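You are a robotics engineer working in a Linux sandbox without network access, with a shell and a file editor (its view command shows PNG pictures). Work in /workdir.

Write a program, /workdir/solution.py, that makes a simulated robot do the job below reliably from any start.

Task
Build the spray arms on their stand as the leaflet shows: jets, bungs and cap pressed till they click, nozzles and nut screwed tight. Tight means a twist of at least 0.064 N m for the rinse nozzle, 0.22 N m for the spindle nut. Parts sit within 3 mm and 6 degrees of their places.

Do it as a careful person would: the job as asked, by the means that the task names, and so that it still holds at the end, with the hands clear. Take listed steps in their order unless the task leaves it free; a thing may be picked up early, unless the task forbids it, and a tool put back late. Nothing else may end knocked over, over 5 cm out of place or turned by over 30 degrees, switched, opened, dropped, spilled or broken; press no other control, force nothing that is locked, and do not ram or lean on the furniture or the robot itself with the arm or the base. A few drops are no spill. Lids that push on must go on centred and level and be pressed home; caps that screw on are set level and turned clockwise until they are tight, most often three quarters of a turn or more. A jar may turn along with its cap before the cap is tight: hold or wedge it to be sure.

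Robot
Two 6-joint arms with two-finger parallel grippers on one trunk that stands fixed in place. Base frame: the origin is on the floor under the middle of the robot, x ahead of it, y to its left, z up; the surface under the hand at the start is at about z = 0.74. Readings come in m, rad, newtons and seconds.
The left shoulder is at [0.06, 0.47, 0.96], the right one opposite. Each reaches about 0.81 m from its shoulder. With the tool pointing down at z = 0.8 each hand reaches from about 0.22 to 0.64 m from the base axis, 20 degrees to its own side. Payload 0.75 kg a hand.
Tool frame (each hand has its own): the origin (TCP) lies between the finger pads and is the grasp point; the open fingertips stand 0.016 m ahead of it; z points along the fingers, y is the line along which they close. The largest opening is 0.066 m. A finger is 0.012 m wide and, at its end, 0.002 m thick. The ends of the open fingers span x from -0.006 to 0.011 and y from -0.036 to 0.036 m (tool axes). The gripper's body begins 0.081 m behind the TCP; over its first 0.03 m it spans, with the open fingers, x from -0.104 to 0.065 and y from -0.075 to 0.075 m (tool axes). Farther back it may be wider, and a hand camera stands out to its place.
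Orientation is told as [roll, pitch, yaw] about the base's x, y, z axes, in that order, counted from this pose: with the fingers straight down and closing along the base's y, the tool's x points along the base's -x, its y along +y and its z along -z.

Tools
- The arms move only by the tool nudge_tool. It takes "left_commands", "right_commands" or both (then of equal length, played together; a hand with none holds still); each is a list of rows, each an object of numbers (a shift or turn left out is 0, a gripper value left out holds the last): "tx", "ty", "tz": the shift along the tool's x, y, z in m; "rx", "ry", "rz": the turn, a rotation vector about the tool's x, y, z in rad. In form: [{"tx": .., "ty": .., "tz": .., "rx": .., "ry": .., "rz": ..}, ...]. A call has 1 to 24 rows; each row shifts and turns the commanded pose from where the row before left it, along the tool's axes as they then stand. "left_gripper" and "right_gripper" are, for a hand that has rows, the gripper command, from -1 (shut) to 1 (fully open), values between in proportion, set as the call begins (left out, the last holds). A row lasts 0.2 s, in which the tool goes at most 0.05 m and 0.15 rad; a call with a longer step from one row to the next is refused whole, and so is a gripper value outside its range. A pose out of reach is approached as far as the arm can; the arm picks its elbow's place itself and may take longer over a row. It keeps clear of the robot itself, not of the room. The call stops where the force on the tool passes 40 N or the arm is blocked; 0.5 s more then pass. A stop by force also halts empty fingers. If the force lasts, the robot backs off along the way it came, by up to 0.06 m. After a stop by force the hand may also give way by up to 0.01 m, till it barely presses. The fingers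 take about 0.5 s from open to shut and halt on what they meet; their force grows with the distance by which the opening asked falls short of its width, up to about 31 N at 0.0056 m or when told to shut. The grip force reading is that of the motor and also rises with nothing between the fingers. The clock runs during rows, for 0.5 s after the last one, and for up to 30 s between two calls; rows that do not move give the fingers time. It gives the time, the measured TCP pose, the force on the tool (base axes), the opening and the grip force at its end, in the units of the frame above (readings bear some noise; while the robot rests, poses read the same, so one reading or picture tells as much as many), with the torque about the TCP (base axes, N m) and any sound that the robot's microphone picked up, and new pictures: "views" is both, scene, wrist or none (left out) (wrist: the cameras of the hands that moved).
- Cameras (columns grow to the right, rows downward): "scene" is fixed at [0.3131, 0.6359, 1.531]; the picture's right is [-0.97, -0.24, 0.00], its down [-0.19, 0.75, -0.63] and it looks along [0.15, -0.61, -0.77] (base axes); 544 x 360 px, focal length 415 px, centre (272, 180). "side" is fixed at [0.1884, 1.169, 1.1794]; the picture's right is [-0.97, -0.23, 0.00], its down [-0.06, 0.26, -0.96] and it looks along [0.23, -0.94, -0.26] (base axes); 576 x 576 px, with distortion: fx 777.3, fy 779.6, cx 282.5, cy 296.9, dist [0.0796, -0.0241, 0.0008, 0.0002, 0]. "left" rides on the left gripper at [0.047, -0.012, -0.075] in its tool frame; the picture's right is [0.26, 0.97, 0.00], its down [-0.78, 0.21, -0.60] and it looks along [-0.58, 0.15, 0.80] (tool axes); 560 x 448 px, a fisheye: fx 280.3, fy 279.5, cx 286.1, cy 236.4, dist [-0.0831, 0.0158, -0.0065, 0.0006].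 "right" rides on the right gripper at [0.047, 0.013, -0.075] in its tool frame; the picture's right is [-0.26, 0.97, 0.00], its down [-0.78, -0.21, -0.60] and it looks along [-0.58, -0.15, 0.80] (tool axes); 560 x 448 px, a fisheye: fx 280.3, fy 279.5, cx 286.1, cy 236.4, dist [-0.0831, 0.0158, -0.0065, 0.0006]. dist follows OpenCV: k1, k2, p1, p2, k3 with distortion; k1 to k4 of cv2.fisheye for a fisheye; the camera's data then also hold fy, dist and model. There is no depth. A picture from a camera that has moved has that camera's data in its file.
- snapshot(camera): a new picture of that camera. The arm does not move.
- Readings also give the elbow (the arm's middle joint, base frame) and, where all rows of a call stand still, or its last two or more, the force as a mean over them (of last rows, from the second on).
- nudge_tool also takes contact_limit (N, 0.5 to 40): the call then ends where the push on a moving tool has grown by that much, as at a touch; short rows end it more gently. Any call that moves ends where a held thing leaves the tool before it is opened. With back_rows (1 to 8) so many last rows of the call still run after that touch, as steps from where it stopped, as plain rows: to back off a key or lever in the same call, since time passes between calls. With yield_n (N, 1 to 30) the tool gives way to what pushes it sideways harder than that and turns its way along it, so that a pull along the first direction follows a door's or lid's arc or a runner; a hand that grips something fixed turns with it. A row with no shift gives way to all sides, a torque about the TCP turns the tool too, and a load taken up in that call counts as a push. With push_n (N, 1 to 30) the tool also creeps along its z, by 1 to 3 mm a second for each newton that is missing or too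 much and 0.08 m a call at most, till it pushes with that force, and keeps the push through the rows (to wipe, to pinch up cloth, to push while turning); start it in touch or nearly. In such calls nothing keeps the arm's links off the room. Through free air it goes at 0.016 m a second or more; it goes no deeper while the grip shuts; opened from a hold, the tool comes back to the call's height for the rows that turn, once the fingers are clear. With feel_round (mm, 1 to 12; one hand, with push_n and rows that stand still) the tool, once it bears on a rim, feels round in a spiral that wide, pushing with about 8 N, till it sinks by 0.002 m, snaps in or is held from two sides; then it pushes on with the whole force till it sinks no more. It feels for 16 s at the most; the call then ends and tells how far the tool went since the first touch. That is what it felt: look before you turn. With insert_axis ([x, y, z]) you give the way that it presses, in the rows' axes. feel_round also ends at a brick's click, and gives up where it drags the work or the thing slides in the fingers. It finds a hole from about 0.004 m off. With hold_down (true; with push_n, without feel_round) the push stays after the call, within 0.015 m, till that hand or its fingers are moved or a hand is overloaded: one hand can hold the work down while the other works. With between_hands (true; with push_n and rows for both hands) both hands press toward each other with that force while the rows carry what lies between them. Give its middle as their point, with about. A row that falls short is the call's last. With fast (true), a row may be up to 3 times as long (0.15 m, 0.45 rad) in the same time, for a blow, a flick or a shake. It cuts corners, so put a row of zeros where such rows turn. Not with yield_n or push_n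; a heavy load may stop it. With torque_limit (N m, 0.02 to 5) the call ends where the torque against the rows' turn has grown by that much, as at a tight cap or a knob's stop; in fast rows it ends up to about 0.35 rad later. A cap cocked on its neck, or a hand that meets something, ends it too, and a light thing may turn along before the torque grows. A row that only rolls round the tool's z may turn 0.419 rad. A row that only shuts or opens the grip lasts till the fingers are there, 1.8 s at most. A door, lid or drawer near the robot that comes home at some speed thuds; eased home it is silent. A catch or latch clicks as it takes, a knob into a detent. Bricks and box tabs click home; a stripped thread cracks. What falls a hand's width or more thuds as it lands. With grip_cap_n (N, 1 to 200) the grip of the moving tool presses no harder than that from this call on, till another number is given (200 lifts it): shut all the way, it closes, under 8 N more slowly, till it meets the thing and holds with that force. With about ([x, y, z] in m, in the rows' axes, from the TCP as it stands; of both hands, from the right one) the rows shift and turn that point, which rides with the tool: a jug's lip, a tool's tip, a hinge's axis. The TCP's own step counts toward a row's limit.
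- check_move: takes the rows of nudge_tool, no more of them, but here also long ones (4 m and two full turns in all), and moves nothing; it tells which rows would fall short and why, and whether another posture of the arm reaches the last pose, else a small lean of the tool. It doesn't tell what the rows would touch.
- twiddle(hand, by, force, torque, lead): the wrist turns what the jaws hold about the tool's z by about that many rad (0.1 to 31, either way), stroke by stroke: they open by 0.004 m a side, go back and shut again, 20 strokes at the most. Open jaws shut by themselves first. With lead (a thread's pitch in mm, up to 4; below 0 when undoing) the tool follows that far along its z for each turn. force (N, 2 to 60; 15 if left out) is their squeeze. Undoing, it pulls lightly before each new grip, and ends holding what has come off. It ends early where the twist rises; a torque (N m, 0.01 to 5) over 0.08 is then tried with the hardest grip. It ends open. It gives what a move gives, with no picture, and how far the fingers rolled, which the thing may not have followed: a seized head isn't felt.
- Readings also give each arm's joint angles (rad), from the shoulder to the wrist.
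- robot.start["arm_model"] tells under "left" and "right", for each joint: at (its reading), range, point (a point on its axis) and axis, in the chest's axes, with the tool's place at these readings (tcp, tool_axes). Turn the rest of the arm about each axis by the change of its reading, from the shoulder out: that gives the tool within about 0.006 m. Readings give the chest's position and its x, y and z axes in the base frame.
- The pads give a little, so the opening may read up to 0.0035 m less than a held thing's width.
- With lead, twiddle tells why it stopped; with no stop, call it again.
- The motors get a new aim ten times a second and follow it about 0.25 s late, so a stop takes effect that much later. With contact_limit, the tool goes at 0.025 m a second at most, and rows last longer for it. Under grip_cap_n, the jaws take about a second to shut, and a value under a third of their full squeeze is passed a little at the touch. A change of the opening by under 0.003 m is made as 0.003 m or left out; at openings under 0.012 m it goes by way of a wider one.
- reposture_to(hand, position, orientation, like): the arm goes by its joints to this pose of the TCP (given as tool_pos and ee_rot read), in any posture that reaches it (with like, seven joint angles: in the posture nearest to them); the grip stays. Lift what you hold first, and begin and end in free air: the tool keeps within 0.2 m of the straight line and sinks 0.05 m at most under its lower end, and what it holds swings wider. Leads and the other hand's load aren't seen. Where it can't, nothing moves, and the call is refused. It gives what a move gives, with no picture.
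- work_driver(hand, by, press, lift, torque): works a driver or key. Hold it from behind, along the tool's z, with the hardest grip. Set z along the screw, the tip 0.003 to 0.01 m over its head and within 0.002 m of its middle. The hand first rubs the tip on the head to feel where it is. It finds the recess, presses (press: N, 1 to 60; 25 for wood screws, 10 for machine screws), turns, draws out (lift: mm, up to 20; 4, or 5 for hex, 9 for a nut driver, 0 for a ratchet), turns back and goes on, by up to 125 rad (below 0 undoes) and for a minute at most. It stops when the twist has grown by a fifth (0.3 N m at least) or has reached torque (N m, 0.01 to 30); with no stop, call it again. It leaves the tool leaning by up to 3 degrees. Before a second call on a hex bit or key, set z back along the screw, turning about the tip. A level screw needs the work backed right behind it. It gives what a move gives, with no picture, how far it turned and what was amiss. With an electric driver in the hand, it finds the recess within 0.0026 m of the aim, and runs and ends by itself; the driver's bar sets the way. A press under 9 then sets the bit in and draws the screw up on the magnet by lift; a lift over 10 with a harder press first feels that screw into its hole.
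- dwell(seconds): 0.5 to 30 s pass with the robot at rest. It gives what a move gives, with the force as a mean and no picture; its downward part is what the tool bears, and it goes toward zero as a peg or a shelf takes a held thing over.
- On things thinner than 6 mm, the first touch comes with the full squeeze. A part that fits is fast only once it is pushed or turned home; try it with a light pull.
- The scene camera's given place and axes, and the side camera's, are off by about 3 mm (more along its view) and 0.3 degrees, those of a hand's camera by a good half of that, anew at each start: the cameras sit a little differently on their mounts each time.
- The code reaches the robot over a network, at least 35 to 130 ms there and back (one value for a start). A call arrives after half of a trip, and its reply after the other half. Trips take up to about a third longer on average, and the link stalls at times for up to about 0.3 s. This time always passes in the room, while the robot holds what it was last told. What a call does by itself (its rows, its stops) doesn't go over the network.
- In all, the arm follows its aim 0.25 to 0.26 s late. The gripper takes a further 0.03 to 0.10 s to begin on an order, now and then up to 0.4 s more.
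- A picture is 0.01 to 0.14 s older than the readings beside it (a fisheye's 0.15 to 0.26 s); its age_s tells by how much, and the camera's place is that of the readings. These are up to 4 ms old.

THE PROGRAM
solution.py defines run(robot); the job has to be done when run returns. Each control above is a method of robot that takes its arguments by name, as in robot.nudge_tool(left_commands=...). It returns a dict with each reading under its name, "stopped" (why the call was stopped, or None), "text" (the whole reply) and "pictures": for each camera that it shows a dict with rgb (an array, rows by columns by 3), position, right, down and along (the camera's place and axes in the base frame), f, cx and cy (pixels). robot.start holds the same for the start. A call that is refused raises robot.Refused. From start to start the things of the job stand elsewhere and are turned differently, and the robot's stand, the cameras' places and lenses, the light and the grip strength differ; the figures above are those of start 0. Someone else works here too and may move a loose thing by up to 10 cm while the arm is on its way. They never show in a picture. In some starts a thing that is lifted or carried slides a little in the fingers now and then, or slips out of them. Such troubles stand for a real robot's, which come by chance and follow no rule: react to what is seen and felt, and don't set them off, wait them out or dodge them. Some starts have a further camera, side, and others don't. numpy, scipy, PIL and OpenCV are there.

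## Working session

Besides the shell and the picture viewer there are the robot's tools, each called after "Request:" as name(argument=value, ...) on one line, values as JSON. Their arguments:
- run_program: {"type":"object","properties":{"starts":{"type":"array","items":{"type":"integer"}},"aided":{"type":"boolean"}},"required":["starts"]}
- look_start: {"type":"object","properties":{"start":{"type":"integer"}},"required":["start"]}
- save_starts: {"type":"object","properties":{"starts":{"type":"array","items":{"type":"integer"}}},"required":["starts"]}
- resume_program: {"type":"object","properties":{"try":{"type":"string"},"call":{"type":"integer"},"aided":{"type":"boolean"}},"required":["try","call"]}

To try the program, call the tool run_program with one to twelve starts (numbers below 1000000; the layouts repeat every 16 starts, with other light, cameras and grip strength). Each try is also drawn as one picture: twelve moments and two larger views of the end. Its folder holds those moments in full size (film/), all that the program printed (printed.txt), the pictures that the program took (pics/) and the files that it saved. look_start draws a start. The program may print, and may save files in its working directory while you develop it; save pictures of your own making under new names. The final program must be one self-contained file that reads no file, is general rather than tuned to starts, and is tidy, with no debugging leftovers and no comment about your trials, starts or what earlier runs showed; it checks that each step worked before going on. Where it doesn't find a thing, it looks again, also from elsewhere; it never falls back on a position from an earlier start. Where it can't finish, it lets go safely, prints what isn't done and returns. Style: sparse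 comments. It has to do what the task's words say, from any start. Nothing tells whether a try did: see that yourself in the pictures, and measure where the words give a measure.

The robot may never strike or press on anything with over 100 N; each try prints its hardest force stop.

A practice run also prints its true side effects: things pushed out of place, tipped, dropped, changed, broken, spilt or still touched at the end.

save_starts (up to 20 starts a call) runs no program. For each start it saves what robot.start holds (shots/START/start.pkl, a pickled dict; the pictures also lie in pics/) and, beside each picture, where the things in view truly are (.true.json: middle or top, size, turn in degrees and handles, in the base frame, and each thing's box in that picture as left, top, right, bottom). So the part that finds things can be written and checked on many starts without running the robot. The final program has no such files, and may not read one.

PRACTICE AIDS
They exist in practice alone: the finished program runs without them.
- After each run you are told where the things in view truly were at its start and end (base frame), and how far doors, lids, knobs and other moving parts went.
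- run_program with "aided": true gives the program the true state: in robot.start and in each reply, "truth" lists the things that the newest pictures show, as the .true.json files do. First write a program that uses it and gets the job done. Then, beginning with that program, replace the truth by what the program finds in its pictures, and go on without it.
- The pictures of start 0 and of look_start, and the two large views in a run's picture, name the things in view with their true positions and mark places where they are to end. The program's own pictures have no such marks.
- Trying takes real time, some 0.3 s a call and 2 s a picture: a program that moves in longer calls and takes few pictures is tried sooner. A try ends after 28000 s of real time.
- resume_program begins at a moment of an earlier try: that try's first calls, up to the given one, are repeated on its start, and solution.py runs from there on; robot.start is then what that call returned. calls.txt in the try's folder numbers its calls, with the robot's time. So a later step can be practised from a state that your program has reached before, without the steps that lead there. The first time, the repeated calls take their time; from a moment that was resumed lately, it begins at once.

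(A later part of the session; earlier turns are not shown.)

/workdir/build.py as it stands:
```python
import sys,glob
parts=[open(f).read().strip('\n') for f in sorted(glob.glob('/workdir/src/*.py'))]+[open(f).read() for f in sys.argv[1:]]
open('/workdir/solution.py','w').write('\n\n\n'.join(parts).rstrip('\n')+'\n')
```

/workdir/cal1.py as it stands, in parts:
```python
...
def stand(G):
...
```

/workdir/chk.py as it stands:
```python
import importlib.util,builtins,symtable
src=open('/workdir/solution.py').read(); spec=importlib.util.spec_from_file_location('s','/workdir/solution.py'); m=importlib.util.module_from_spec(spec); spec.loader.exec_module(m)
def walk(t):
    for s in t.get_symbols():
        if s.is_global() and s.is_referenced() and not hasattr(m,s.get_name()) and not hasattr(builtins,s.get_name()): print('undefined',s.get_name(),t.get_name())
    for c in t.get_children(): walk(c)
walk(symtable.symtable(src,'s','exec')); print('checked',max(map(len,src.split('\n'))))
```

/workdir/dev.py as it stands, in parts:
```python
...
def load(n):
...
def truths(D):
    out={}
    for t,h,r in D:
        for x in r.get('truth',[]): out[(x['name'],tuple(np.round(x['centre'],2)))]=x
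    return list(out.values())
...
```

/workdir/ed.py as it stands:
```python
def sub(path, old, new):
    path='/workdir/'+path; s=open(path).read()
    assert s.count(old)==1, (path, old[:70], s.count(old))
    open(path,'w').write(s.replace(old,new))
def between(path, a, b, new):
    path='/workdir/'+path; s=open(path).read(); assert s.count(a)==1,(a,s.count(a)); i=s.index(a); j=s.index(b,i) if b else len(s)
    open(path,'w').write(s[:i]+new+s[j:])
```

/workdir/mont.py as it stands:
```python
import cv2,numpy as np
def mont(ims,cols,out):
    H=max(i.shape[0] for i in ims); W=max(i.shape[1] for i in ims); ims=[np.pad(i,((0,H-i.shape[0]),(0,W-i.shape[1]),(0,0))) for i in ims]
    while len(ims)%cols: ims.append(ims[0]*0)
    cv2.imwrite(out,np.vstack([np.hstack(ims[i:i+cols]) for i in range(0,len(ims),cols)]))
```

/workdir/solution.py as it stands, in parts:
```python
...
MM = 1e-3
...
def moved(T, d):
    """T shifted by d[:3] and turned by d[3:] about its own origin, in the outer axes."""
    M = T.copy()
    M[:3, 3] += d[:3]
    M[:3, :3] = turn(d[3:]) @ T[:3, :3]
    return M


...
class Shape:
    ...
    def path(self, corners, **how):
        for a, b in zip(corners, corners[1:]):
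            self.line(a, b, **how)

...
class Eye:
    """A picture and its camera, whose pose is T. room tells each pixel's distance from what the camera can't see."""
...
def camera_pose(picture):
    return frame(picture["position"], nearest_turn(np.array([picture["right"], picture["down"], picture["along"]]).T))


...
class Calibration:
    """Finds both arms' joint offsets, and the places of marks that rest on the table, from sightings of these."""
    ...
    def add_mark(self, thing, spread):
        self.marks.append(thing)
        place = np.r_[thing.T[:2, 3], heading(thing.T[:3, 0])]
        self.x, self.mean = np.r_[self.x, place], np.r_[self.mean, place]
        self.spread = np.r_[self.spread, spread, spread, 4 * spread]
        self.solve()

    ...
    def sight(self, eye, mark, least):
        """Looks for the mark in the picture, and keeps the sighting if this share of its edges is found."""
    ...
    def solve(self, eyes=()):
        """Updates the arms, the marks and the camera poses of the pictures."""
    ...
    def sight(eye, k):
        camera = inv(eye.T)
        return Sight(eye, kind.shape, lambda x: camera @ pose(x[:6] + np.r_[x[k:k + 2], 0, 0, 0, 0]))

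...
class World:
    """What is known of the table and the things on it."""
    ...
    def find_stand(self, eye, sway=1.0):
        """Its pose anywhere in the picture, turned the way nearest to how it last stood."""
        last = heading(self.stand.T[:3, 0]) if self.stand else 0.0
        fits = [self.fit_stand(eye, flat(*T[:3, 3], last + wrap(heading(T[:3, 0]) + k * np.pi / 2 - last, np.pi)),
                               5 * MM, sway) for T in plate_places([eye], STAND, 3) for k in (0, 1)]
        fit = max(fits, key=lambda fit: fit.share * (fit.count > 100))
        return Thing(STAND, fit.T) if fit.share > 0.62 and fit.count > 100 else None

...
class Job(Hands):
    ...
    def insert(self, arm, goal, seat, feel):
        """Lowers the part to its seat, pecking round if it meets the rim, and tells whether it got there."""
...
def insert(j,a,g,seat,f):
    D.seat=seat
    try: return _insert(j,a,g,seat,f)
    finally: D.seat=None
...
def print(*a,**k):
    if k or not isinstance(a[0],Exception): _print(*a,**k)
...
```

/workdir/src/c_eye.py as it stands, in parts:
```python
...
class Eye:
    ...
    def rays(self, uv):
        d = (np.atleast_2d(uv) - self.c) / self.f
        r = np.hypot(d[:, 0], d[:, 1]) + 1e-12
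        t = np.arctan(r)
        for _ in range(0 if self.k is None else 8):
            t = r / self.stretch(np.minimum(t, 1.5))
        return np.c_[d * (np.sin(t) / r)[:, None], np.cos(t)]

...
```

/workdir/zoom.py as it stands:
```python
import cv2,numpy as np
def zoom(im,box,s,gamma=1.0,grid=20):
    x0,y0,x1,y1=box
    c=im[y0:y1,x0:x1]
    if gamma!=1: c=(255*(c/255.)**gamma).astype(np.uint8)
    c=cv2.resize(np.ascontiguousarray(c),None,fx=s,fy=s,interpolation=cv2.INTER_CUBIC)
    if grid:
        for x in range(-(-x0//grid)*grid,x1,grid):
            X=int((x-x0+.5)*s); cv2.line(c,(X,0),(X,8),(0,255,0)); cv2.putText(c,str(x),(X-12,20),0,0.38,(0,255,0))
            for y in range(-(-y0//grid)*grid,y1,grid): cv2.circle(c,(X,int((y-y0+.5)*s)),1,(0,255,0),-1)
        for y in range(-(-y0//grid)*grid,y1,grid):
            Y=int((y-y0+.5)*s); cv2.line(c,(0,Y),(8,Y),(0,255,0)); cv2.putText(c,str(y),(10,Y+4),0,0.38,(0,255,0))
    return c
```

```bash
cd /workdir && python3 build.py && grep -n "#\|print(\|open(\|truth\|pickle" solution.py; wc solution.py; awk '{ if (length($0)>130) c++ } END {print c+0, "long lines"}' solution.py; cat src/b_shape.py src/c_eye.py
```

```text
1137:        # a push far beyond the cradle tips the bar
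1490:            # a jet that is taken by its ends is apt to squirt out
1495:        # a part may be laid down a little aslant
1634:            # the stand trails its handle
1962:                # a bung topples if it is let go before it has clicked
2125:            # a bung clicks in a little aslant, till it is pressed on its top
2174:                print(trouble)
2199:    print("Not done: " + ", ".join(undone) if undone else "The spray arms are built.")
  2199  14521 109110 solution.py
0 long lines
class Shape:
    """A thing's edges (to fit to pictures), its solids (which hide edges) and its columns (to keep clear of)."""

    def __init__(self):
        self.points, self.tangents, self.weights = np.zeros((0, 3)), np.zeros((0, 3)), np.zeros(0)
        self.limbs, self.boxes, self.drums, self.columns = [], [], [], []

    def add(self, points, tangents, weight):
        self.points = np.vstack([self.points, points])
        self.tangents = np.vstack([self.tangents, tangents])
        self.weights = np.r_[self.weights, np.broadcast_to(weight, len(points))]

    def line(self, a, b, step=4 * MM, weight=1.0):
        a, b = np.array(a, float), np.array(b, float)
        n = max(1, int(round(norm(b - a) / step)))
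        self.add(a + np.outer((np.arange(n) + 0.5) / n, b - a), np.tile(unit(b - a), (n, 1)), weight)

    def path(self, corners, **how):
        for a, b in zip(corners, corners[1:]):
            self.line(a, b, **how)

    def circle(self, r, z, at=(0, 0), n=24, weight=1.0, arc=(0, 2 * np.pi)):
        a = arc[0] + (np.arange(n) + 0.5) * (arc[1] - arc[0]) / n
        c, s = np.cos(a), np.sin(a)
        self.add(np.c_[at[0] + r * c, at[1] + r * s, np.full(n, z)], np.c_[-s, c, 0 * a], weight)

    def drum(self, r0, z0, r1, z1, at=(0, 0), n=6, weight=1.0):
        self.drums.append((at[0], at[1], min(r0, r1), z0, z1))
        if n:
            self.limbs.append((at[0], at[1], r0, z0, r1, z1, n, weight))

    def box(self, lo, hi):
        self.boxes.append((np.minimum(lo, hi), np.maximum(lo, hi)))

    def column(self, at, half, radius, top):
        self.columns.append((at[0], at[1], 0, abs(half[0]), abs(half[1]), radius, top))

    def with_parts(self, parts):
        """A copy that also holds upright round shapes, given with their places."""
        s = Shape()
        s.boxes = self.boxes
        for shape, (x, y, z) in [(self, (0, 0, 0))] + list(parts):
            s.add(shape.points + (x, y, z), shape.tangents, shape.weights)
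            s.drums += [(a + x, b + y, r, z0 + z, z1 + z) for a, b, r, z0, z1 in shape.drums]
            s.limbs += [(a + x, b + y, r0, z0 + z, r1, z1 + z, n, w) for a, b, r0, z0, r1, z1, n, w in shape.limbs]
        return s

    def edges(self, eye):
        """Edge points, their directions and weights, as seen from the point eye."""
        P, D, W = [self.points], [self.tangents], [self.weights]
        for x, y, r0, z0, r1, z1, n, weight in self.limbs:
            d = np.hypot(eye[0] - x, eye[1] - y)
            c = (r0 + (r1 - r0) * (eye[2] - z0) / (z1 - z0)) / max(d, 1e-6)
            if abs(c) > 0.9:
                continue
            for side in (-1, 1):
                u = along(np.arctan2(eye[1] - y, eye[0] - x) + side * np.arccos(c))
                a, b = u * r0 + (x, y, z0), u * r1 + (x, y, z1)
                P.append(a + np.outer((np.arange(n) + 0.5) / n, b - a))
                D.append(np.tile(unit(b - a), (n, 1)))
                W.append(np.full(n, weight))
        return np.vstack(P), np.vstack(D), np.concatenate(W)

    def hides(self, eye, P, grow=-0.15 * MM):
        """Which of the points lie behind one of the solids."""
        d = P - eye
        d = np.where(np.abs(d) < 1e-9, 1e-9, d)
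        hidden = np.zeros(len(P), bool)
        for lo, hi in self.boxes:
            a, b = (lo - grow - eye) / d, (hi + grow - eye) / d
            t0, t1 = np.minimum(a, b).max(1), np.maximum(a, b).min(1)
            hidden |= (t0 < t1) & (t0 < 1) & (t1 > 0)
        A = d[:, 0] ** 2 + d[:, 1] ** 2
        for x, y, r, z0, z1 in self.drums:
            ox, oy = eye[0] - x, eye[1] - y
            B = ox * d[:, 0] + oy * d[:, 1]
            disc = B * B - A * (ox * ox + oy * oy - (r + grow) ** 2)
            root = np.sqrt(np.maximum(disc, 0))
            a, b = (z0 - grow - eye[2]) / d[:, 2], (z1 + grow - eye[2]) / d[:, 2]
            t0 = np.maximum((-B - root) / A, np.minimum(a, b))
            t1 = np.minimum((-B + root) / A, np.maximum(a, b))
            hidden |= (disc > 0) & (t0 < t1) & (t0 < 1) & (t1 > 0)
        return hidden


FINGER = [np.array(piece) * MM for piece in (
    [(8.4, 0, 15.7), (-1.6, 0, 15.7), (8.4, 2.2, 15.7), (-1.6, 2.2, 15.7), (-26.5, 7, -54), (-26.5, 24, -54),
     (18.5, 5.4, -36), (17.5, 22.5, -31), (19, 6, -62), (19, 24, -62)],
    [(x, y, z) for y in (5.5, 24.5) for x, z in ((18, -35), (23, -39.5), (25.5, -45), (25, -52), (20, -58), (20, -85),
                                                   (-25, -85), (-25, -60))])]


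class Eye:
    """A picture and its camera, whose pose is T. room tells each pixel's distance from what the camera can't see."""

    def __init__(self, picture, T):
        self.rgb, self.T = picture["rgb"], T
        self.k = picture["dist"] if picture.get("model") == "fisheye" else None
        self.f = np.array([picture["f"], picture.get("fy", picture["f"])])
        self.c = np.array([picture["cx"], picture["cy"]])
        self.size = np.array(self.rgb.shape[1::-1])
        tone = cv2.GaussianBlur(255 * ((self.rgb.astype(np.float32) + 6) / 261) ** 0.7, (0, 0), 0.6)
        self.tone = np.round(tone).astype(np.uint8)
        self.distances = None
        self.mask([])

    def mask(self, solids):
        """Shuts out the picture's rim and convex solids, given by their corners in the camera's frame."""
        seen = np.full(self.rgb.shape[:2], self.k is None, np.uint8)
        cv2.circle(seen, np.round(self.c).astype(int).tolist(), int(0.985 * self.f[0]), 1, -1)
        seen[:2], seen[-2:], seen[:, :2], seen[:, -2:] = 0, 0, 0, 0
        t = np.linspace(0, 1, 12, endpoint=False)[None, :, None]
        for C in solids:
            C = C / np.maximum(C[:, 2:], 2 * MM) * (1, 1, 0) + EZ
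            hull = unit(C[cv2.convexHull(C[:, :2].astype(np.float32), returnPoints=False)[:, 0]])
            outline = (hull[:, None] * (1 - t) + np.roll(hull, -1, 0)[:, None] * t).reshape(-1, 3)
            cv2.fillPoly(seen, [np.round(self.pixels(outline)).astype(np.int32)], 0)
        self.room = np.minimum(cv2.distanceTransform(seen, cv2.DIST_L2, 3), 255).astype(np.uint8)

    def pixels(self, C):
        if self.k is None:
            return C[..., :2] / np.maximum(C[..., 2:], MM) * self.f + self.c
        r = np.hypot(C[..., 0], C[..., 1]) + 1e-12
        t = np.arctan2(r, C[..., 2])
        return C[..., :2] * (t * self.stretch(np.minimum(t, 1.5)) / r)[..., None] * self.f + self.c

    def stretch(self, t):
        t2, k = t * t, self.k
        return 1 + t2 * (k[0] + t2 * (k[1] + t2 * (k[2] + t2 * k[3])))

    def project(self, P):
        return self.pixels(apply(inv(self.T), np.atleast_2d(P)))

    def rays(self, uv):
        d = (np.atleast_2d(uv) - self.c) / self.f
        r = np.hypot(d[:, 0], d[:, 1]) + 1e-12
        t = np.arctan(r)
        for _ in range(0 if self.k is None else 8):
            t = r / self.stretch(np.minimum(t, 1.5))
        return np.c_[d * (np.sin(t) / r)[:, None], np.cos(t)]

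    def on_level(self, uv, z):
        d = self.rays(uv) @ self.T[:3, :3].T
        return self.T[:3, 3] + d * ((z - self.T[2, 3]) / np.minimum(d[:, 2], -1e-3))[:, None]

    @staticmethod
    def sample(image, uv):
        uv = np.asarray(uv, np.float32)
        found = cv2.remap(image, uv.reshape(len(uv), -1, 2), None, cv2.INTER_LINEAR)
        return found.reshape(uv.shape[:-1] + image.shape[2:]).astype(np.float32)

    def clear(self, uv, margin=3.0):
        return self.sample(self.room, uv) > margin if len(uv) else np.zeros(0, bool)

    def edge_distances(self):
        """For eight edge directions, each pixel's distance in tenths from the nearest such edge."""
        if self.distances is None:
            smooth = cv2.GaussianBlur(self.tone.astype(np.float32), (0, 0), 0.8)
            gx, gy = cv2.Sobel(smooth, cv2.CV_32F, 1, 0), cv2.Sobel(smooth, cv2.CV_32F, 0, 1)
            best = (gx * gx + gy * gy).argmax(2)[..., None]
            gx, gy = (np.take_along_axis(g, best, 2)[..., 0] for g in (gx, gy))
            edge = cv2.Canny(gx.astype(np.int16), gy.astype(np.int16), 22, 48, L2gradient=True) > 0
            edge &= self.room > 2
            angle = np.arctan2(gy, gx)
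            self.distances = np.zeros((8,) + edge.shape, np.uint8)
            for k in range(8):
                free = np.ones(edge.shape, np.uint8)
                free[edge] = np.abs(wrap(angle[edge] - k * np.pi / 8, np.pi)) > 0.3
                self.distances[k] = np.minimum(10 * cv2.distanceTransform(free, cv2.DIST_L2, 3), 255)
        return self.distances

    def crossings(self, uv, normal, reach):
        """Offsets along the normals at which the colour changes most, and how strongly."""
        s = np.arange(-reach - 1, reach + 1.01, 0.5)
        line = uv[:, None] + normal[:, None] * s[None, :, None]
        side = (normal[:, ::-1] * (-1, 1))[:, None]
        profile = sum(self.sample(self.tone, line + k * side) for k in (-1, 0, 1)) / 3
        g = norm(profile[:, 2:] - profile[:, :-2], axis=2)
        a, b, c = g[:, :-2], g[:, 1:-1], g[:, 2:]
        peak = np.where((b >= a) & (b > c) & (self.sample(self.room, line[:, 2:-2]) > 1.5), b, 0)
        top = np.argsort(-peak, 1)[:, :3]
        offset = s[2:-2] + 0.25 * (a - c) / np.minimum(a - 2 * b + c, -1e-6)
        return np.take_along_axis(offset, top, 1), np.take_along_axis(peak, top, 1)


class Sight:
    """The visible edges of a shape in a picture; pose(x) is the shape's pose in the camera's frame."""

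    def __init__(self, eye, shape, pose, covers=lambda x: ()):
        self.eye, self.shape, self.pose, self.covers = eye, shape, pose, covers

    def select(self, x):
        T = self.pose(x)
        origin = inv(T)[:3, 3]
        P, D, W = self.shape.edges(origin)
        C = apply(T, P)
        uv = self.eye.pixels(C)
        keep = self.eye.clear(uv) & (C[:, 2] > 5 * MM)
        keep[keep] = ~self.shape.hides(origin, P[keep])
        for shape, U in self.covers(x):
            U = inv(U)
            keep[keep] = ~shape.hides(U[:3, 3], apply(U, C[keep]), 0.6 * MM)
        t = self.eye.pixels(apply(T, P + 1e-4 * D)) - uv
        keep &= norm(t, axis=1) * norm(C, axis=1) > 0.15 * 1e-4 * self.eye.f[0]
        self.P, self.weight, self.normal = P[keep], W[keep], unit(t[keep])[:, ::-1] * (1, -1)
        return len(self.P)

    def pixels(self, x):
        return self.eye.pixels(apply(self.pose(x), self.P))

    def slopes(self, x, steps):
        uv = self.pixels(x)
        return uv, np.stack([(self.pixels(x + d) - uv) / norm(d) for d in np.diag(steps)], 2)


class Fit:
    """Lays the edges of shapes on pictures. The unknowns x start at zero and have the given spread."""

    def __init__(self, sights, spread):
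        self.sights = sights
        self.prior = np.diag(np.square(spread)) if np.ndim(spread) == 1 else spread
        self.steps = np.full(len(self.prior), 1e-5)
        self.x = np.zeros(len(self.prior))
        self.cov, self.share, self.count = self.prior, 0.0, 0

    def search(self, rounds=2, tries=2500):
        """Rough search over the whole spread."""
        rng = np.random.default_rng(0)
        information = np.linalg.inv(self.prior)
        root = np.linalg.cholesky(self.prior)
        for k in range(rounds):
            terms = []
            for s in self.sights:
                if s.select(self.x):
                    pick = rng.permutation(len(s.P))[:160]
                    uv, J = s.slopes(self.x, self.steps)
                    bins = np.round(np.arctan2(s.normal[:, 1], s.normal[:, 0]) * 8 / np.pi).astype(int) % 8
                    terms.append((s.eye, uv[pick], J[pick].astype(np.float32), bins[pick],
                                  s.weight[pick] * len(s.P) / len(pick)))
            if not terms:
                return self
            total = sum(t[4].sum() for t in terms)
            X = self.x + rng.standard_normal((tries, len(self.x))) @ root.T * (1.0 if k == 0 else 0.35)
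            X[0] = self.x
            for cap in (9, 6, 4, 3, 2.5):
                cost = 0.0015 * np.einsum("ij,jk,ik->i", X, information, X)
                for eye, uv, J, bins, weight in terms:
                    at = uv[:, :, None] + 0.5 + J @ (X - self.x).T.astype(np.float32)
                    u = np.clip(at[:, 0], 0, eye.size[0] - 1).astype(int)
                    v = np.clip(at[:, 1], 0, eye.size[1] - 1).astype(int)
                    d = np.minimum(eye.edge_distances()[bins[:, None], v, u] / (10 * cap), 1)
                    cost = cost + weight @ np.where(eye.room[v, u] > 2, d, 0.75) / total
                best = X[np.argsort(cost)[:25]]
                local = np.cov(best.T) + 0.002 * self.prior
                noise = rng.standard_normal((tries // 3, len(self.x))) @ np.linalg.cholesky(np.atleast_2d(local)).T
                X = np.vstack([best, best[rng.integers(0, 25, len(noise))] + 0.4 * noise])
            self.x = best[0]
        return self

    def refine(self, reaches=(5, 3, 2)):
        information = np.linalg.inv(self.prior)
        for reach in reaches:
            seen = [s for s in self.sights if s.select(self.x)]
            if not seen:
                self.share, self.count = 0.0, 0
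                return self
            found = []
            for s in seen:
                uv, J = s.slopes(self.x, self.steps)
                found.append((np.einsum("ij,ijk->ik", s.normal, J), s.weight, *s.eye.crossings(uv, s.normal, reach)))
            J, weight, offset, strength = (np.concatenate(part) for part in zip(*found))
            rows, step = np.arange(len(J)), np.zeros(len(self.x))
            for scale in np.geomspace(0.7 * reach, max(0.22 * reach, 0.5), 5):
                miss = offset - (J @ step)[:, None]
                pick = (np.minimum(strength, 60) / (1 + (miss / scale) ** 2)).argmax(1)
                r, g = miss[rows, pick], strength[rows, pick]
                w = weight * np.clip((g - 3) / 12, 0, 1) / (1 + (r / scale) ** 2) ** 2 / max(scale, 0.8) ** 2
                H = J.T @ (J * w[:, None]) + information
                step = step + np.linalg.solve(H, J.T @ (w * r) - information @ (self.x + step))
            self.x = self.x + step
            hit = (np.abs(r) < 1.0) & (g > 5)
            self.cov, self.count = np.linalg.inv(H), int(hit.sum())
            self.share = float(weight @ hit / weight.sum())
            for s, part in zip(seen, np.split(hit, np.cumsum([len(s.P) for s in seen])[:-1])):
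                s.hit = part
        return self
```

```bash
cd /workdir && cat src/g_cal.py src/h_look.py; python3 - <<'EOF'
import ast,re
s=open('/workdir/solution.py').read(); t=ast.parse(s)
names=[]
for n in ast.walk(t):
    if isinstance(n,(ast.FunctionDef,ast.ClassDef)): names.append(n.name)
    elif isinstance(n,ast.Attribute) and isinstance(n.ctx,ast.Store): names.append(n.attr)
for n in t.body:
    if isinstance(n,ast.Assign):
        for x in ast.walk(n.targets[0]):
            if isinstance(x,ast.Name): names.append(x.id)
print('used once:',[n for n in set(names) if len(re.findall(r'\b'+n+r'\b',s))<2])
EOF
```

```text
def fit_mount(arm, eyes):
    """Finds the camera's true place on the tool from the fingers' edges."""
    nominal, shape, sights = arm.mount, finger_shape(), []
    for eye in eyes:
        eye.mask([])
        for side in (-1, 1):
            finger = frame(EY * side * eye.opening / 2, np.diag([1.0, side, 1.0]))
            sights.append(Sight(eye, shape, lambda x, F=finger: inv(moved(nominal, x)) @ F))
    fit = Fit(sights, [2 * MM] * 3 + [0.002] * 3).search().refine()
    arm.mount = moved(nominal, fit.x)
    return fit.share


def cross_matrix(v):
    return np.cross(np.eye(3), v)


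class Calibration:
    """Finds both arms' joint offsets, and the places of marks that rest on the table, from sightings of these."""

    ARM = [0.025, 0.025, 0.025, 0.05, 0.05, 0.05] + [0.7 * MM] * 3 + [0.004] * 3
    NOISE = np.diag([0.6 * MM] * 3 + [0.002] * 3) ** 2

    def __init__(self, arms):
        self.arms, self.marks, self.sightings = arms, [], []
        self.x, self.mean, self.spread = np.zeros(24), np.zeros(24), np.array(self.ARM * 2)
        self.cov = np.diag(self.spread ** 2)

    def add_mark(self, thing, spread):
        self.marks.append(thing)
        place = np.r_[thing.T[:2, 3], heading(thing.T[:3, 0])]
        self.x, self.mean = np.r_[self.x, place], np.r_[self.mean, place]
        self.spread = np.r_[self.spread, spread, spread, 4 * spread]
        self.solve()

    def slopes(self, arm, q, mark):
        """The camera's pose, and how its gap to a pose that rides on the mark changes with the unknowns."""
        k, m = 12 * self.arms.index(arm), 24 + 3 * self.marks.index(mark)
        tool = arm.pose_at(q)
        camera, R = tool @ arm.mount, tool[:3, :3]
        A = np.zeros((6, len(self.x)))
        A[:, k:k + 6] = arm.chain.jacobian(q + arm.offsets, camera[:3, 3])
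        A[:3, k + 6:k + 9], A[3:, k + 9:k + 12] = R, R
        A[:3, k + 9:k + 12] = -cross_matrix(camera[:3, 3] - tool[:3, 3]) @ R
        A[:2, m:m + 2] = -np.eye(2)
        A[:, m + 2] = -np.r_[np.cross(EZ, camera[:3, 3] - mark.T[:3, 3]), EZ]
        return camera, A

    def sight(self, eye, mark, least):
        """Looks for the mark in the picture, and keeps the sighting if this share of its edges is found."""
        camera, A = self.slopes(eye.arm, eye.q, mark)
        sight = Sight(eye, mark.kind.shape, lambda x: inv(moved(camera, x)) @ mark.T)
        if sight.select(np.zeros(6)) < 80:
            return 0.0
        fit = Fit([sight], A @ self.cov @ A.T + 4 * self.NOISE).search().refine()
        if fit.share > least and fit.count > 60:
            seen = inv(mark.T) @ moved(camera, fit.x)
            self.sightings.append((eye.arm, eye.q, mark, seen, np.linalg.inv(fit.cov + self.NOISE)))
        return fit.share

    def knows(self, arm):
        return sum(sighting[0] is arm for sighting in self.sightings) > 1

    def solve(self, eyes=()):
        """Updates the arms, the marks and the camera poses of the pictures."""
        for k in range(3):
            H = np.diag(self.spread ** -2.0)
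            b = H @ (self.mean - self.x)
            self.misses = []
            for arm, q, mark, seen, W in self.sightings:
                camera, A = self.slopes(arm, q, mark)
                r = gap(mark.T @ seen, camera)
                self.misses.append(np.sqrt(r @ W @ r))
                W = W / (1 + (self.misses[-1] / 6) ** 2 * (k > 0))
                H, b = H + A.T @ W @ A, b + A.T @ W @ r
            self.cov = np.linalg.inv(H)
            self.x += self.cov @ b
            for arm, x in zip(self.arms, self.x[:24].reshape(2, 12)):
                arm.offsets, arm.trim = x[:6].copy(), moved(np.eye(4), x[6:])
            for mark, x in zip(self.marks, self.x[24:].reshape(-1, 3)):
                mark.T = flat(x[0], x[1], TABLE, x[2])
        for eye in eyes:
            eye.T = eye.arm.pose_at(eye.q) @ eye.arm.mount
def sheet(xs, ys, z):
    return np.stack(np.meshgrid(xs, ys, [z], indexing="ij"), -1)[:, :, 0]


def peaks(score, size, count):
    found = np.argwhere(score == ndimage.maximum_filter(score, size))
    return [tuple(p) for p in found[np.argsort(-score[tuple(found.T)])[:count]]]


def plate_places(eyes, kind, count, cell=4 * MM):
    """Likely poses of a flat oblong that shows more of its tint than what lies round it."""
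    P = sheet(np.arange(0.2, 0.9, cell), np.arange(-0.7, 0.7, cell), TABLE + kind.height + 2 * MM)
    slope, views = 0, 1e-6
    for eye in eyes:
        uv = eye.project(P)
        colour = cv2.GaussianBlur(np.log(eye.sample(eye.rgb, uv) + 8) @ np.float32(kind.colour), (0, 0), 1.0)
        seen = cv2.erode((eye.sample(eye.room, uv) > 1).astype(np.uint8), np.ones((3, 3)))[..., None]
        g = np.stack(np.gradient(colour), -1) * seen
        slope, views = slope + g / (norm(g, axis=2, keepdims=True) + 0.015), views + seen
    slope = cv2.GaussianBlur((slope / views).astype(np.float32), (0, 0), 1.2)
    half = kind.length / 2, kind.width / 2
    best, turned = np.zeros(P.shape[:2]), np.zeros(P.shape[:2])
    for yaw in np.arange(0, np.pi / (2 if half[0] == half[1] else 1), 3 * DEG):
        score = np.zeros(P.shape[:2], np.float32)
        for k in range(4):
            out, side = along(yaw + k * np.pi / 2)[:2], along(yaw + (k + 1) * np.pi / 2)[:2]
            inward = slope @ np.float32(-out / 40)
            for s in np.linspace(-0.85, 0.85, 10):
                offset = out * half[k % 2] + s * side * half[1 - k % 2]
                score += np.roll(inward, np.round(-offset / cell).astype(int), (0, 1))
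        turned[score > best] = yaw
        best = np.maximum(best, score)
    return [flat(*P[p][:2], TABLE, turned[p]) for p in peaks(best, 15, count)]


def best_views(eyes, point, count):
    """The pictures that show the point, the nearest and steepest first."""
    def worth(eye):
        d = eye.T[:3, 3] - point
        room = eye.sample(eye.room, eye.project(point))[0] * norm(d) / eye.f[0]
        return min(room / (25 * MM), 1) * d[2] / (d @ d) * (apply(inv(eye.T), point)[2] > 0)
    return [eye for eye in sorted(eyes, key=worth)[::-1][:count] if worth(eye) > 0]


def fit_in(eyes, kind, T, spread, tries=2500):
    """Fits a thing's pose to several pictures, each of which may be off a little."""
    def pose(x):
        return moved(T @ kind.middle, x) @ inv(kind.middle)

    def sight(eye, k):
        camera = inv(eye.T)
        return Sight(eye, kind.shape, lambda x: camera @ pose(x[:6] + np.r_[x[k:k + 2], 0, 0, 0, 0]))

    play = [0.7 * MM if len(eyes) > 1 else 1e-6] * 2 * len(eyes)
    fit = Fit([sight(eye, 6 + 2 * k) for k, eye in enumerate(eyes)], np.r_[spread, play]).search(tries=tries).refine()
    fit.T = pose(fit.x[:6])
    return fit


def ramp(v, low, high):
    return np.clip((v - low) * (1 / (high - low)), 0, 1)


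def colour_gain(seen):
    """The gain for each colour that gives the stand's plate its usual look; seen pairs pictures with the stand in them."""
    P = np.stack(grid(*[np.linspace(-0.1, 0.1, 15)] * 2, [6 * MM]), 1)
    spots = [(eye, eye.project(apply(stand.T, P))) for eye, stand in seen]
    found = np.vstack([eye.sample(eye.rgb, uv)[eye.clear(uv)] for eye, uv in spots])
    return (np.array([130, 140, 146]) / (np.median(found, 0) + 8)).astype(np.float32)


def likeness(colours, rgb, gain):
    """How much each pixel looks like each of the named colours, from 0 to 1."""
    r, g, b = (np.log((rgb[..., k] + 8) * gain[k]) for k in range(3))
    red, yellow, glare = r - g, g - b, ramp(rgb[..., 1], 228, 250)
    grey = ramp(r - b, 0.28, 0.16) * ramp(r - b, -0.1, -0.03) * ramp(np.abs(red), 0.2, 0.1)
    bright = np.maximum(glare, ramp(g, 5.15, 5.3) * ramp(r - b, -0.35, -0.25)) * ramp(yellow, 0.15, 0.08)
    rules = {
        "blue": lambda: ramp(b - r, 0.25, 0.6) * ramp(yellow, -0.1, -0.25),
        "red": lambda: ramp(red, 0.4, 0.7),
        "brass": lambda: ramp(yellow, 0.3, 0.55) * ramp(red, -0.15, -0.05) * ramp(red, 0.6, 0.45),
        "black": lambda: (ramp(r - b, 0.42, 0.28) * ramp(r - b, -0.1, -0.03) * ramp(np.abs(red), 0.22, 0.14)
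                          * ramp(g + r - b, 5.35, 5.15) * (1 - glare)),
        "grey": lambda: np.maximum(grey, bright),
        "white": lambda: np.maximum(grey * ramp(g, 4.85, 5.1), bright),
        "wood": lambda: np.maximum(ramp(yellow, 0.09, 0.16) * ramp(g, 4.1, 4.4), 0.8 * ramp(rgb[..., 1], 246, 252))}
    return [rules[colour]() for colour in colours]


def weights(eye, P):
    """Where a sheet of points lies in the picture, and how well it is seen there."""
    uv, d = eye.project(P[::4, ::4]), eye.T[:3, 3] - P[::4, ::4]
    coarse = np.float32(np.dstack([uv, (0.2 * d[..., 2] / (d * d).sum(-1)) ** 2]))
    fine = cv2.warpAffine(coarse, np.eye(2, 3) * 4, P.shape[1::-1], borderMode=cv2.BORDER_REPLICATE)
    return fine[..., :2], fine[..., 2] * (eye.sample(eye.room, fine[..., :2]) > 3)


def chart(eyes, P, colours):
    """The likeness of a sheet of points to each colour, as a mean over the pictures, and how well they are seen."""
    total, weight = np.zeros((len(colours),) + P.shape[:2], np.float32), 1e-4
    for eye in eyes:
        uv, w = weights(eye, P)
        seen, weight = w > 0.003, weight + w * (w > 0.003)
        for layer, like in zip(total, likeness(colours, eye.sample(eye.rgb, uv)[seen], eye.arm.gain)):
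            layer[seen] += w[seen] * like
    return total / weight, weight


def disc(radius, size):
    steps = np.arange(-size, size + 1)
    return np.clip(radius + 0.5 - np.hypot(*np.meshgrid(steps, steps)), 0, 1).astype(np.float32)


def blob_scores(like, radius):
    """How much each cell of a chart looks like the middle of a spot of this radius."""
    inner, outer = (disc(r, int(radius) + 7) for r in (0.9 * radius, radius + 6))
    outer -= disc(radius + 2, int(radius) + 7)
    return cv2.filter2D(like, -1, inner / inner.sum() - 0.8 * outer / outer.sum())


def circle_scores(eyes, P, kind):
    """How much the sheet looks like the rim and the bore of the kind's top."""
    cell, field, weight = P[1, 0, 0] - P[0, 0, 0], 0, 0.05
    for eye in eyes:
        uv, w = weights(eye, P)
        gx, gy = np.gradient(eye.sample(eye.tone[..., 1], uv))
        field, weight = field + w * (gx + 1j * gy) ** 2 / (gx * gx + gy * gy + 60), weight + w
    steps = np.arange(-int(kind.width / cell), int(kind.width / cell) + 1) * cell
    z = steps[:, None] + 1j * steps + 1e-9
    rims = sum(np.exp(-((np.abs(z) - d / 2) / cell) ** 2) / d for d in (kind.width, kind.bore))
    kernel, field = rims / rims.sum() * (z / np.abs(z)) ** 2, field / weight
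    return cv2.filter2D(field.real, -1, kernel.real) + cv2.filter2D(field.imag, -1, kernel.imag)


def postures(kind, leaning=False):
    """The ways in which a round part can rest on a floor, or else lean on something: attitudes and the middle's heights."""
    if leaning:
        tilts = np.arange(1, 5 if kind.bore else 8) * np.pi / 8
    else:
        tilts = [0.0] + ([] if kind.bore else [np.pi]) + ([np.pi / 2] if kind.height > 0.7 * kind.width else [])
    return [(spin(2, a) @ spin(1, tilt), (kind.width * np.sin(tilt) + kind.height * abs(np.cos(tilt))) / 2)
            for tilt in tilts for a in np.arange(12 if 0 < tilt < np.pi else 1) * np.pi / 6]


def silhouette(eye, kind, T, P):
    origin = apply(inv(T), eye.T[:3, 3])
    behind = 2 * apply(inv(T), P.reshape(-1, 3)) - origin
    return np.float32(kind.shape.hides(origin, np.float32(behind)).reshape(P.shape[:2]))


def identify(eyes, kind, point, floor, known=None, leaning=False):
    """The best fit of a loose round part near the point, over its postures; known is its axis as last seen."""
    reach, cell = 14 if leaning else 8, 1.25 * MM
    steps = np.arange(-22 - reach, 23 + reach) * cell
    P = sheet(point[0] + steps, point[1] + steps, floor + 10 * MM)
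    cues = []
    for eye in eyes:
        uv = eye.project(P)
        cues.append((likeness([kind.colour], eye.sample(eye.rgb, uv), eye.arm.gain)[0] - 0.35) * (eye.sample(eye.room, uv) > 1))

    def guess(R, height):
        T = frame((point[0], point[1], floor + height), R) @ inv(kind.middle)
        score = sum(cv2.matchTemplate(cue, silhouette(eye, kind, T, P[reach:-reach, reach:-reach]), cv2.TM_CCORR)
                    for eye, cue in zip(eyes, cues))
        shift = np.array(np.unravel_index(score.argmax(), score.shape)) - reach
        return score.max(), moved(T, np.r_[shift * cell * (not kind.bore or R[2, 2] < 0.99), 0, 0, 0, 0])

    def fitted(T, spread):
        fit = fit_in(eyes, kind, T, spread, 600)
        fit.cover = sum((cue * silhouette(eye, kind, fit.T, P)).sum() for eye, cue in zip(eyes, cues)) / full
        fit.score = fit.share + 0.4 * np.clip(fit.cover, -0.5, 1.5) - 0.12 * (T[2, 2] < 0.5 and not kind.stem and not leaning)
        fit.score += 0.06 * (known is not None and known @ fit.T[:3, 2] > 0.8) - 0.06 * leaning
        return fit

    def best(fits):
        return max(fits, key=lambda fit: fit.score)

    guesses = [T for _, T in sorted((guess(*posture) for posture in postures(kind, leaning)), key=lambda g: -g[0])]
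    standing, lying = ([T for T in guesses if (abs(T[2, 2]) > 0.5) == up] for up in (True, False))
    full = 1 + 0.65 * sum((silhouette(eye, kind, standing[0], P) * (cue != 0)).sum() for eye, cue in zip(eyes, cues))
    if leaning:
        alike = itertools.groupby(sorted(guesses, key=lambda T: round(T[2, 2], 2)), lambda T: round(T[2, 2], 2))
        return best(fitted(T, (3 * MM,) * 3 + (0.15,) * 3) for _, some in alike for T in list(some)[:4])
    shift = (3 * MM if kind.bore else 2 * MM,) * 2 + (1.3 * MM,)
    fits = [fitted(T, shift + (0.1, 0.1, 0.2)) for T in lying[:2]]
    if kind.stem:
        head = frame(EZ * (kind.height + kind.stem) / 2)
        fits.append(fitted(best(fits).T @ head @ frame(R=spin(0, np.pi)) @ inv(head), shift + (0.1, 0.1, 0.2)))
    return best(fits + [fitted(T, shift + (0.06, 0.06, 0.001)) for T in standing])
used once: ['on_level']
```

```bash
cd /workdir && grep -n "rays(\|on_level\|misses\b" src/c_eye.py src/g_cal.py src/h_look.py src/i_world.py; cat > _e.py <<'EOF'
from ed import *
between('src/c_eye.py','    def rays(self, uv):','    @staticmethod','')
sub('src/g_cal.py','''    arm.mount = moved(nominal, fit.x)
    return fit.share
''','''    arm.mount = moved(nominal, fit.x)
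''')
sub('src/g_cal.py','''            self.misses = []
''','')
sub('src/g_cal.py','''                self.misses.append(np.sqrt(r @ W @ r))
                W = W / (1 + (self.misses[-1] / 6) ** 2 * (k > 0))
''','''                W = W / (1 + (r @ W @ r) / 36 * (k > 0))
''')
sub('src/c_eye.py','''        return C[..., :2] * (t * self.stretch(np.minimum(t, 1.5)) / r)[..., None] * self.f + self.c

    def stretch(self, t):
        t2, k = t * t, self.k
        return 1 + t2 * (k[0] + t2 * (k[1] + t2 * (k[2] + t2 * k[3])))
''','''        t2, k = np.minimum(t, 1.5) ** 2, self.k
        stretch = 1 + t2 * (k[0] + t2 * (k[1] + t2 * (k[2] + t2 * k[3])))
        return C[..., :2] * (t * stretch / r)[..., None] * self.f + self.c
''')
EOF
python3 _e.py && rm _e.py && python3 build.py && python3 chk.py; grep -n "stretch\|fit_mount" solution.py; cat off.py | head -60
```

```text
src/c_eye.py:49:    def rays(self, uv):
src/c_eye.py:57:    def on_level(self, uv, z):
src/c_eye.py:58:        d = self.rays(uv) @ self.T[:3, :3].T
src/g_cal.py:69:            self.misses = []
src/g_cal.py:73:                self.misses.append(np.sqrt(r @ W @ r))
src/g_cal.py:74:                W = W / (1 + (self.misses[-1] / 6) ** 2 * (k > 0))
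src/i_world.py:163:    def find_trays(self, eyes):
undefined y top
undefined x top
undefined z top
undefined piece top
checked 128
244:        stretch = 1 + t2 * (k[0] + t2 * (k[1] + t2 * (k[2] + t2 * k[3])))
245:        return C[..., :2] * (t * stretch / r)[..., None] * self.f + self.c
840:def fit_mount(arm, eyes):
1710:            fit_mount(arm, [first, arm.eye()])
import json,glob,re,ld,pickle,numpy as np,cv2,importlib.util,subprocess
def module():
    subprocess.run('cat src/[a-y]*.py > /tmp/cur.py',shell=True,cwd='/workdir')
    spec=importlib.util.spec_from_file_location('cur','/tmp/cur.py'); m=importlib.util.module_from_spec(spec); spec.loader.exec_module(m); return m
class Fake:
    def __init__(s,start): s.start=start
def replay(run,n,m=None,after=0):
    """job at state n whose travel returns the recorded picture nearest to the goal"""
    m=m or module(); job,_=ld.load(run,n,m); st=pickle.load(open('/workdir/shots/0/start.pkl','rb'))
    nominal={s:m.Arm(Fake(st),s).mount for s in('left','right')}; P=[]
    for f in glob.glob(f'/workdir/runs/{run}/pics/*.json'):
        g=re.search(r'/(\d+)_(left|right)',f)
        if g and int(g.group(1))>after:
            d=json.load(open(f)); arm=job.arms[g.group(2)=='right']; q=arm.chain.joints(m.camera_pose(d)@m.inv(nominal[arm.side])); P.append((int(g.group(1)),arm,q,arm.pose_at(q),d,f))
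    def eye(p,opening):
        k,arm,q,T,d,f=p; d=dict(d,rgb=cv2.imread(f[:-4]+'png')[:,:,::-1].copy()); arm.q=q; arm.opening=opening; arm.reply={'pictures':{arm.side:d}}; e=arm.eye(); e.k_pic=k; return e
    def travel(arm,goal,opening=None,look=True):
        cost=lambda p:np.linalg.norm(m.gap(p[3],goal)*[1,1,1,.1,.1,.1])+1e-6*p[0]
        p=min((p for p in P if p[1] is arm),key=cost); print('   pic',p[0],'off %.1f'%(cost(p)*1e3)); job.eyes.append(eye(p,opening or arm.opening)); return job.eyes[-1]
    job.travel=travel; job.eyes=[]; job.pic=lambda k,o=.066:eye([p for p in P if p[0]==k][0],o); return job,m
def nice(m,v): return '%s(%.0f,%.0f,%.0f t%.0f h%.0f tr%d)'%(v.kind.name,*v.middle*1e3,np.arccos(np.clip(v.T[2,2],-1,1))/m.DEG,m.heading(v.T[:3,2])/m.DEG,v.trust)
def draw(m,eye,thing,size=300):
    o=m.apply(m.inv(thing.T),eye.T[:3,3]); P=thing.kind.shape.edges(o)[0]; P=P[~thing.kind.shape.hides(o,P)]; U=eye.project(m.apply(thing.T,P)); c=U.mean(0).astype(int); r=55
    im=np.pad(eye.rgb,((r,r),(r,r),(0,0)))[c[1]:c[1]+2*r,c[0]:c[0]+2*r,::-1]; s=size/2/r; im=cv2.resize(im,(size,size),interpolation=cv2.INTER_CUBIC)
    for uv in U: cv2.circle(im,tuple(np.round((uv-c+r+.5)*s).astype(int).tolist()),1,(0,230,0),-1)
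    return im
```

```bash
cd /workdir && cat > /tmp/t.py <<'EOF'
import sys; sys.path.insert(0,'/workdir')
from dev import *
D,rb,arms,eyes=load(3)
w=World(); sc=rb.start['pictures']['scene']; w.stand=w.find_stand(Eye(sc,camera_pose(sc))); c=Calibration(arms); c.add_mark(w.stand,8*MM)
for e in eyes:
    s=c.sight(e,w.stand,0.55); c.solve(eyes)
print(w.stand.T[:3,3],[a.offsets for a in arms],len(c.sightings)); print([t['centre'] for t in truths(D).values() if 'stand' in t['name']] if isinstance(truths(D),dict) else '')
EOF
python3 /tmp/t.py 2>&1 | tail -5; mkdir -p old/v9 && cp src/* old/v9/ && cp solution.py old/v9/solution.final; tail -12 solution.py
```

```text
[ 0.497 -0.066  0.74 ] [array([ 0.015, -0.005,  0.006, -0.038, -0.021, -0.023]), array([ 0.01 ,  0.002,  0.002, -0.03 , -0.025,  0.018])] 15

            if not all(goal.done for goal in step):
                return


def run(robot):
    job = Job(robot)
    job.build()
    if job.held:
        job.attempt(job.recover)
    job.attempt(job.park)
    undone = [goal.kind.name for goal in job.world.goals if not goal.done]
    print("Not done: " + ", ".join(undone) if undone else "The spray arms are built.")
```

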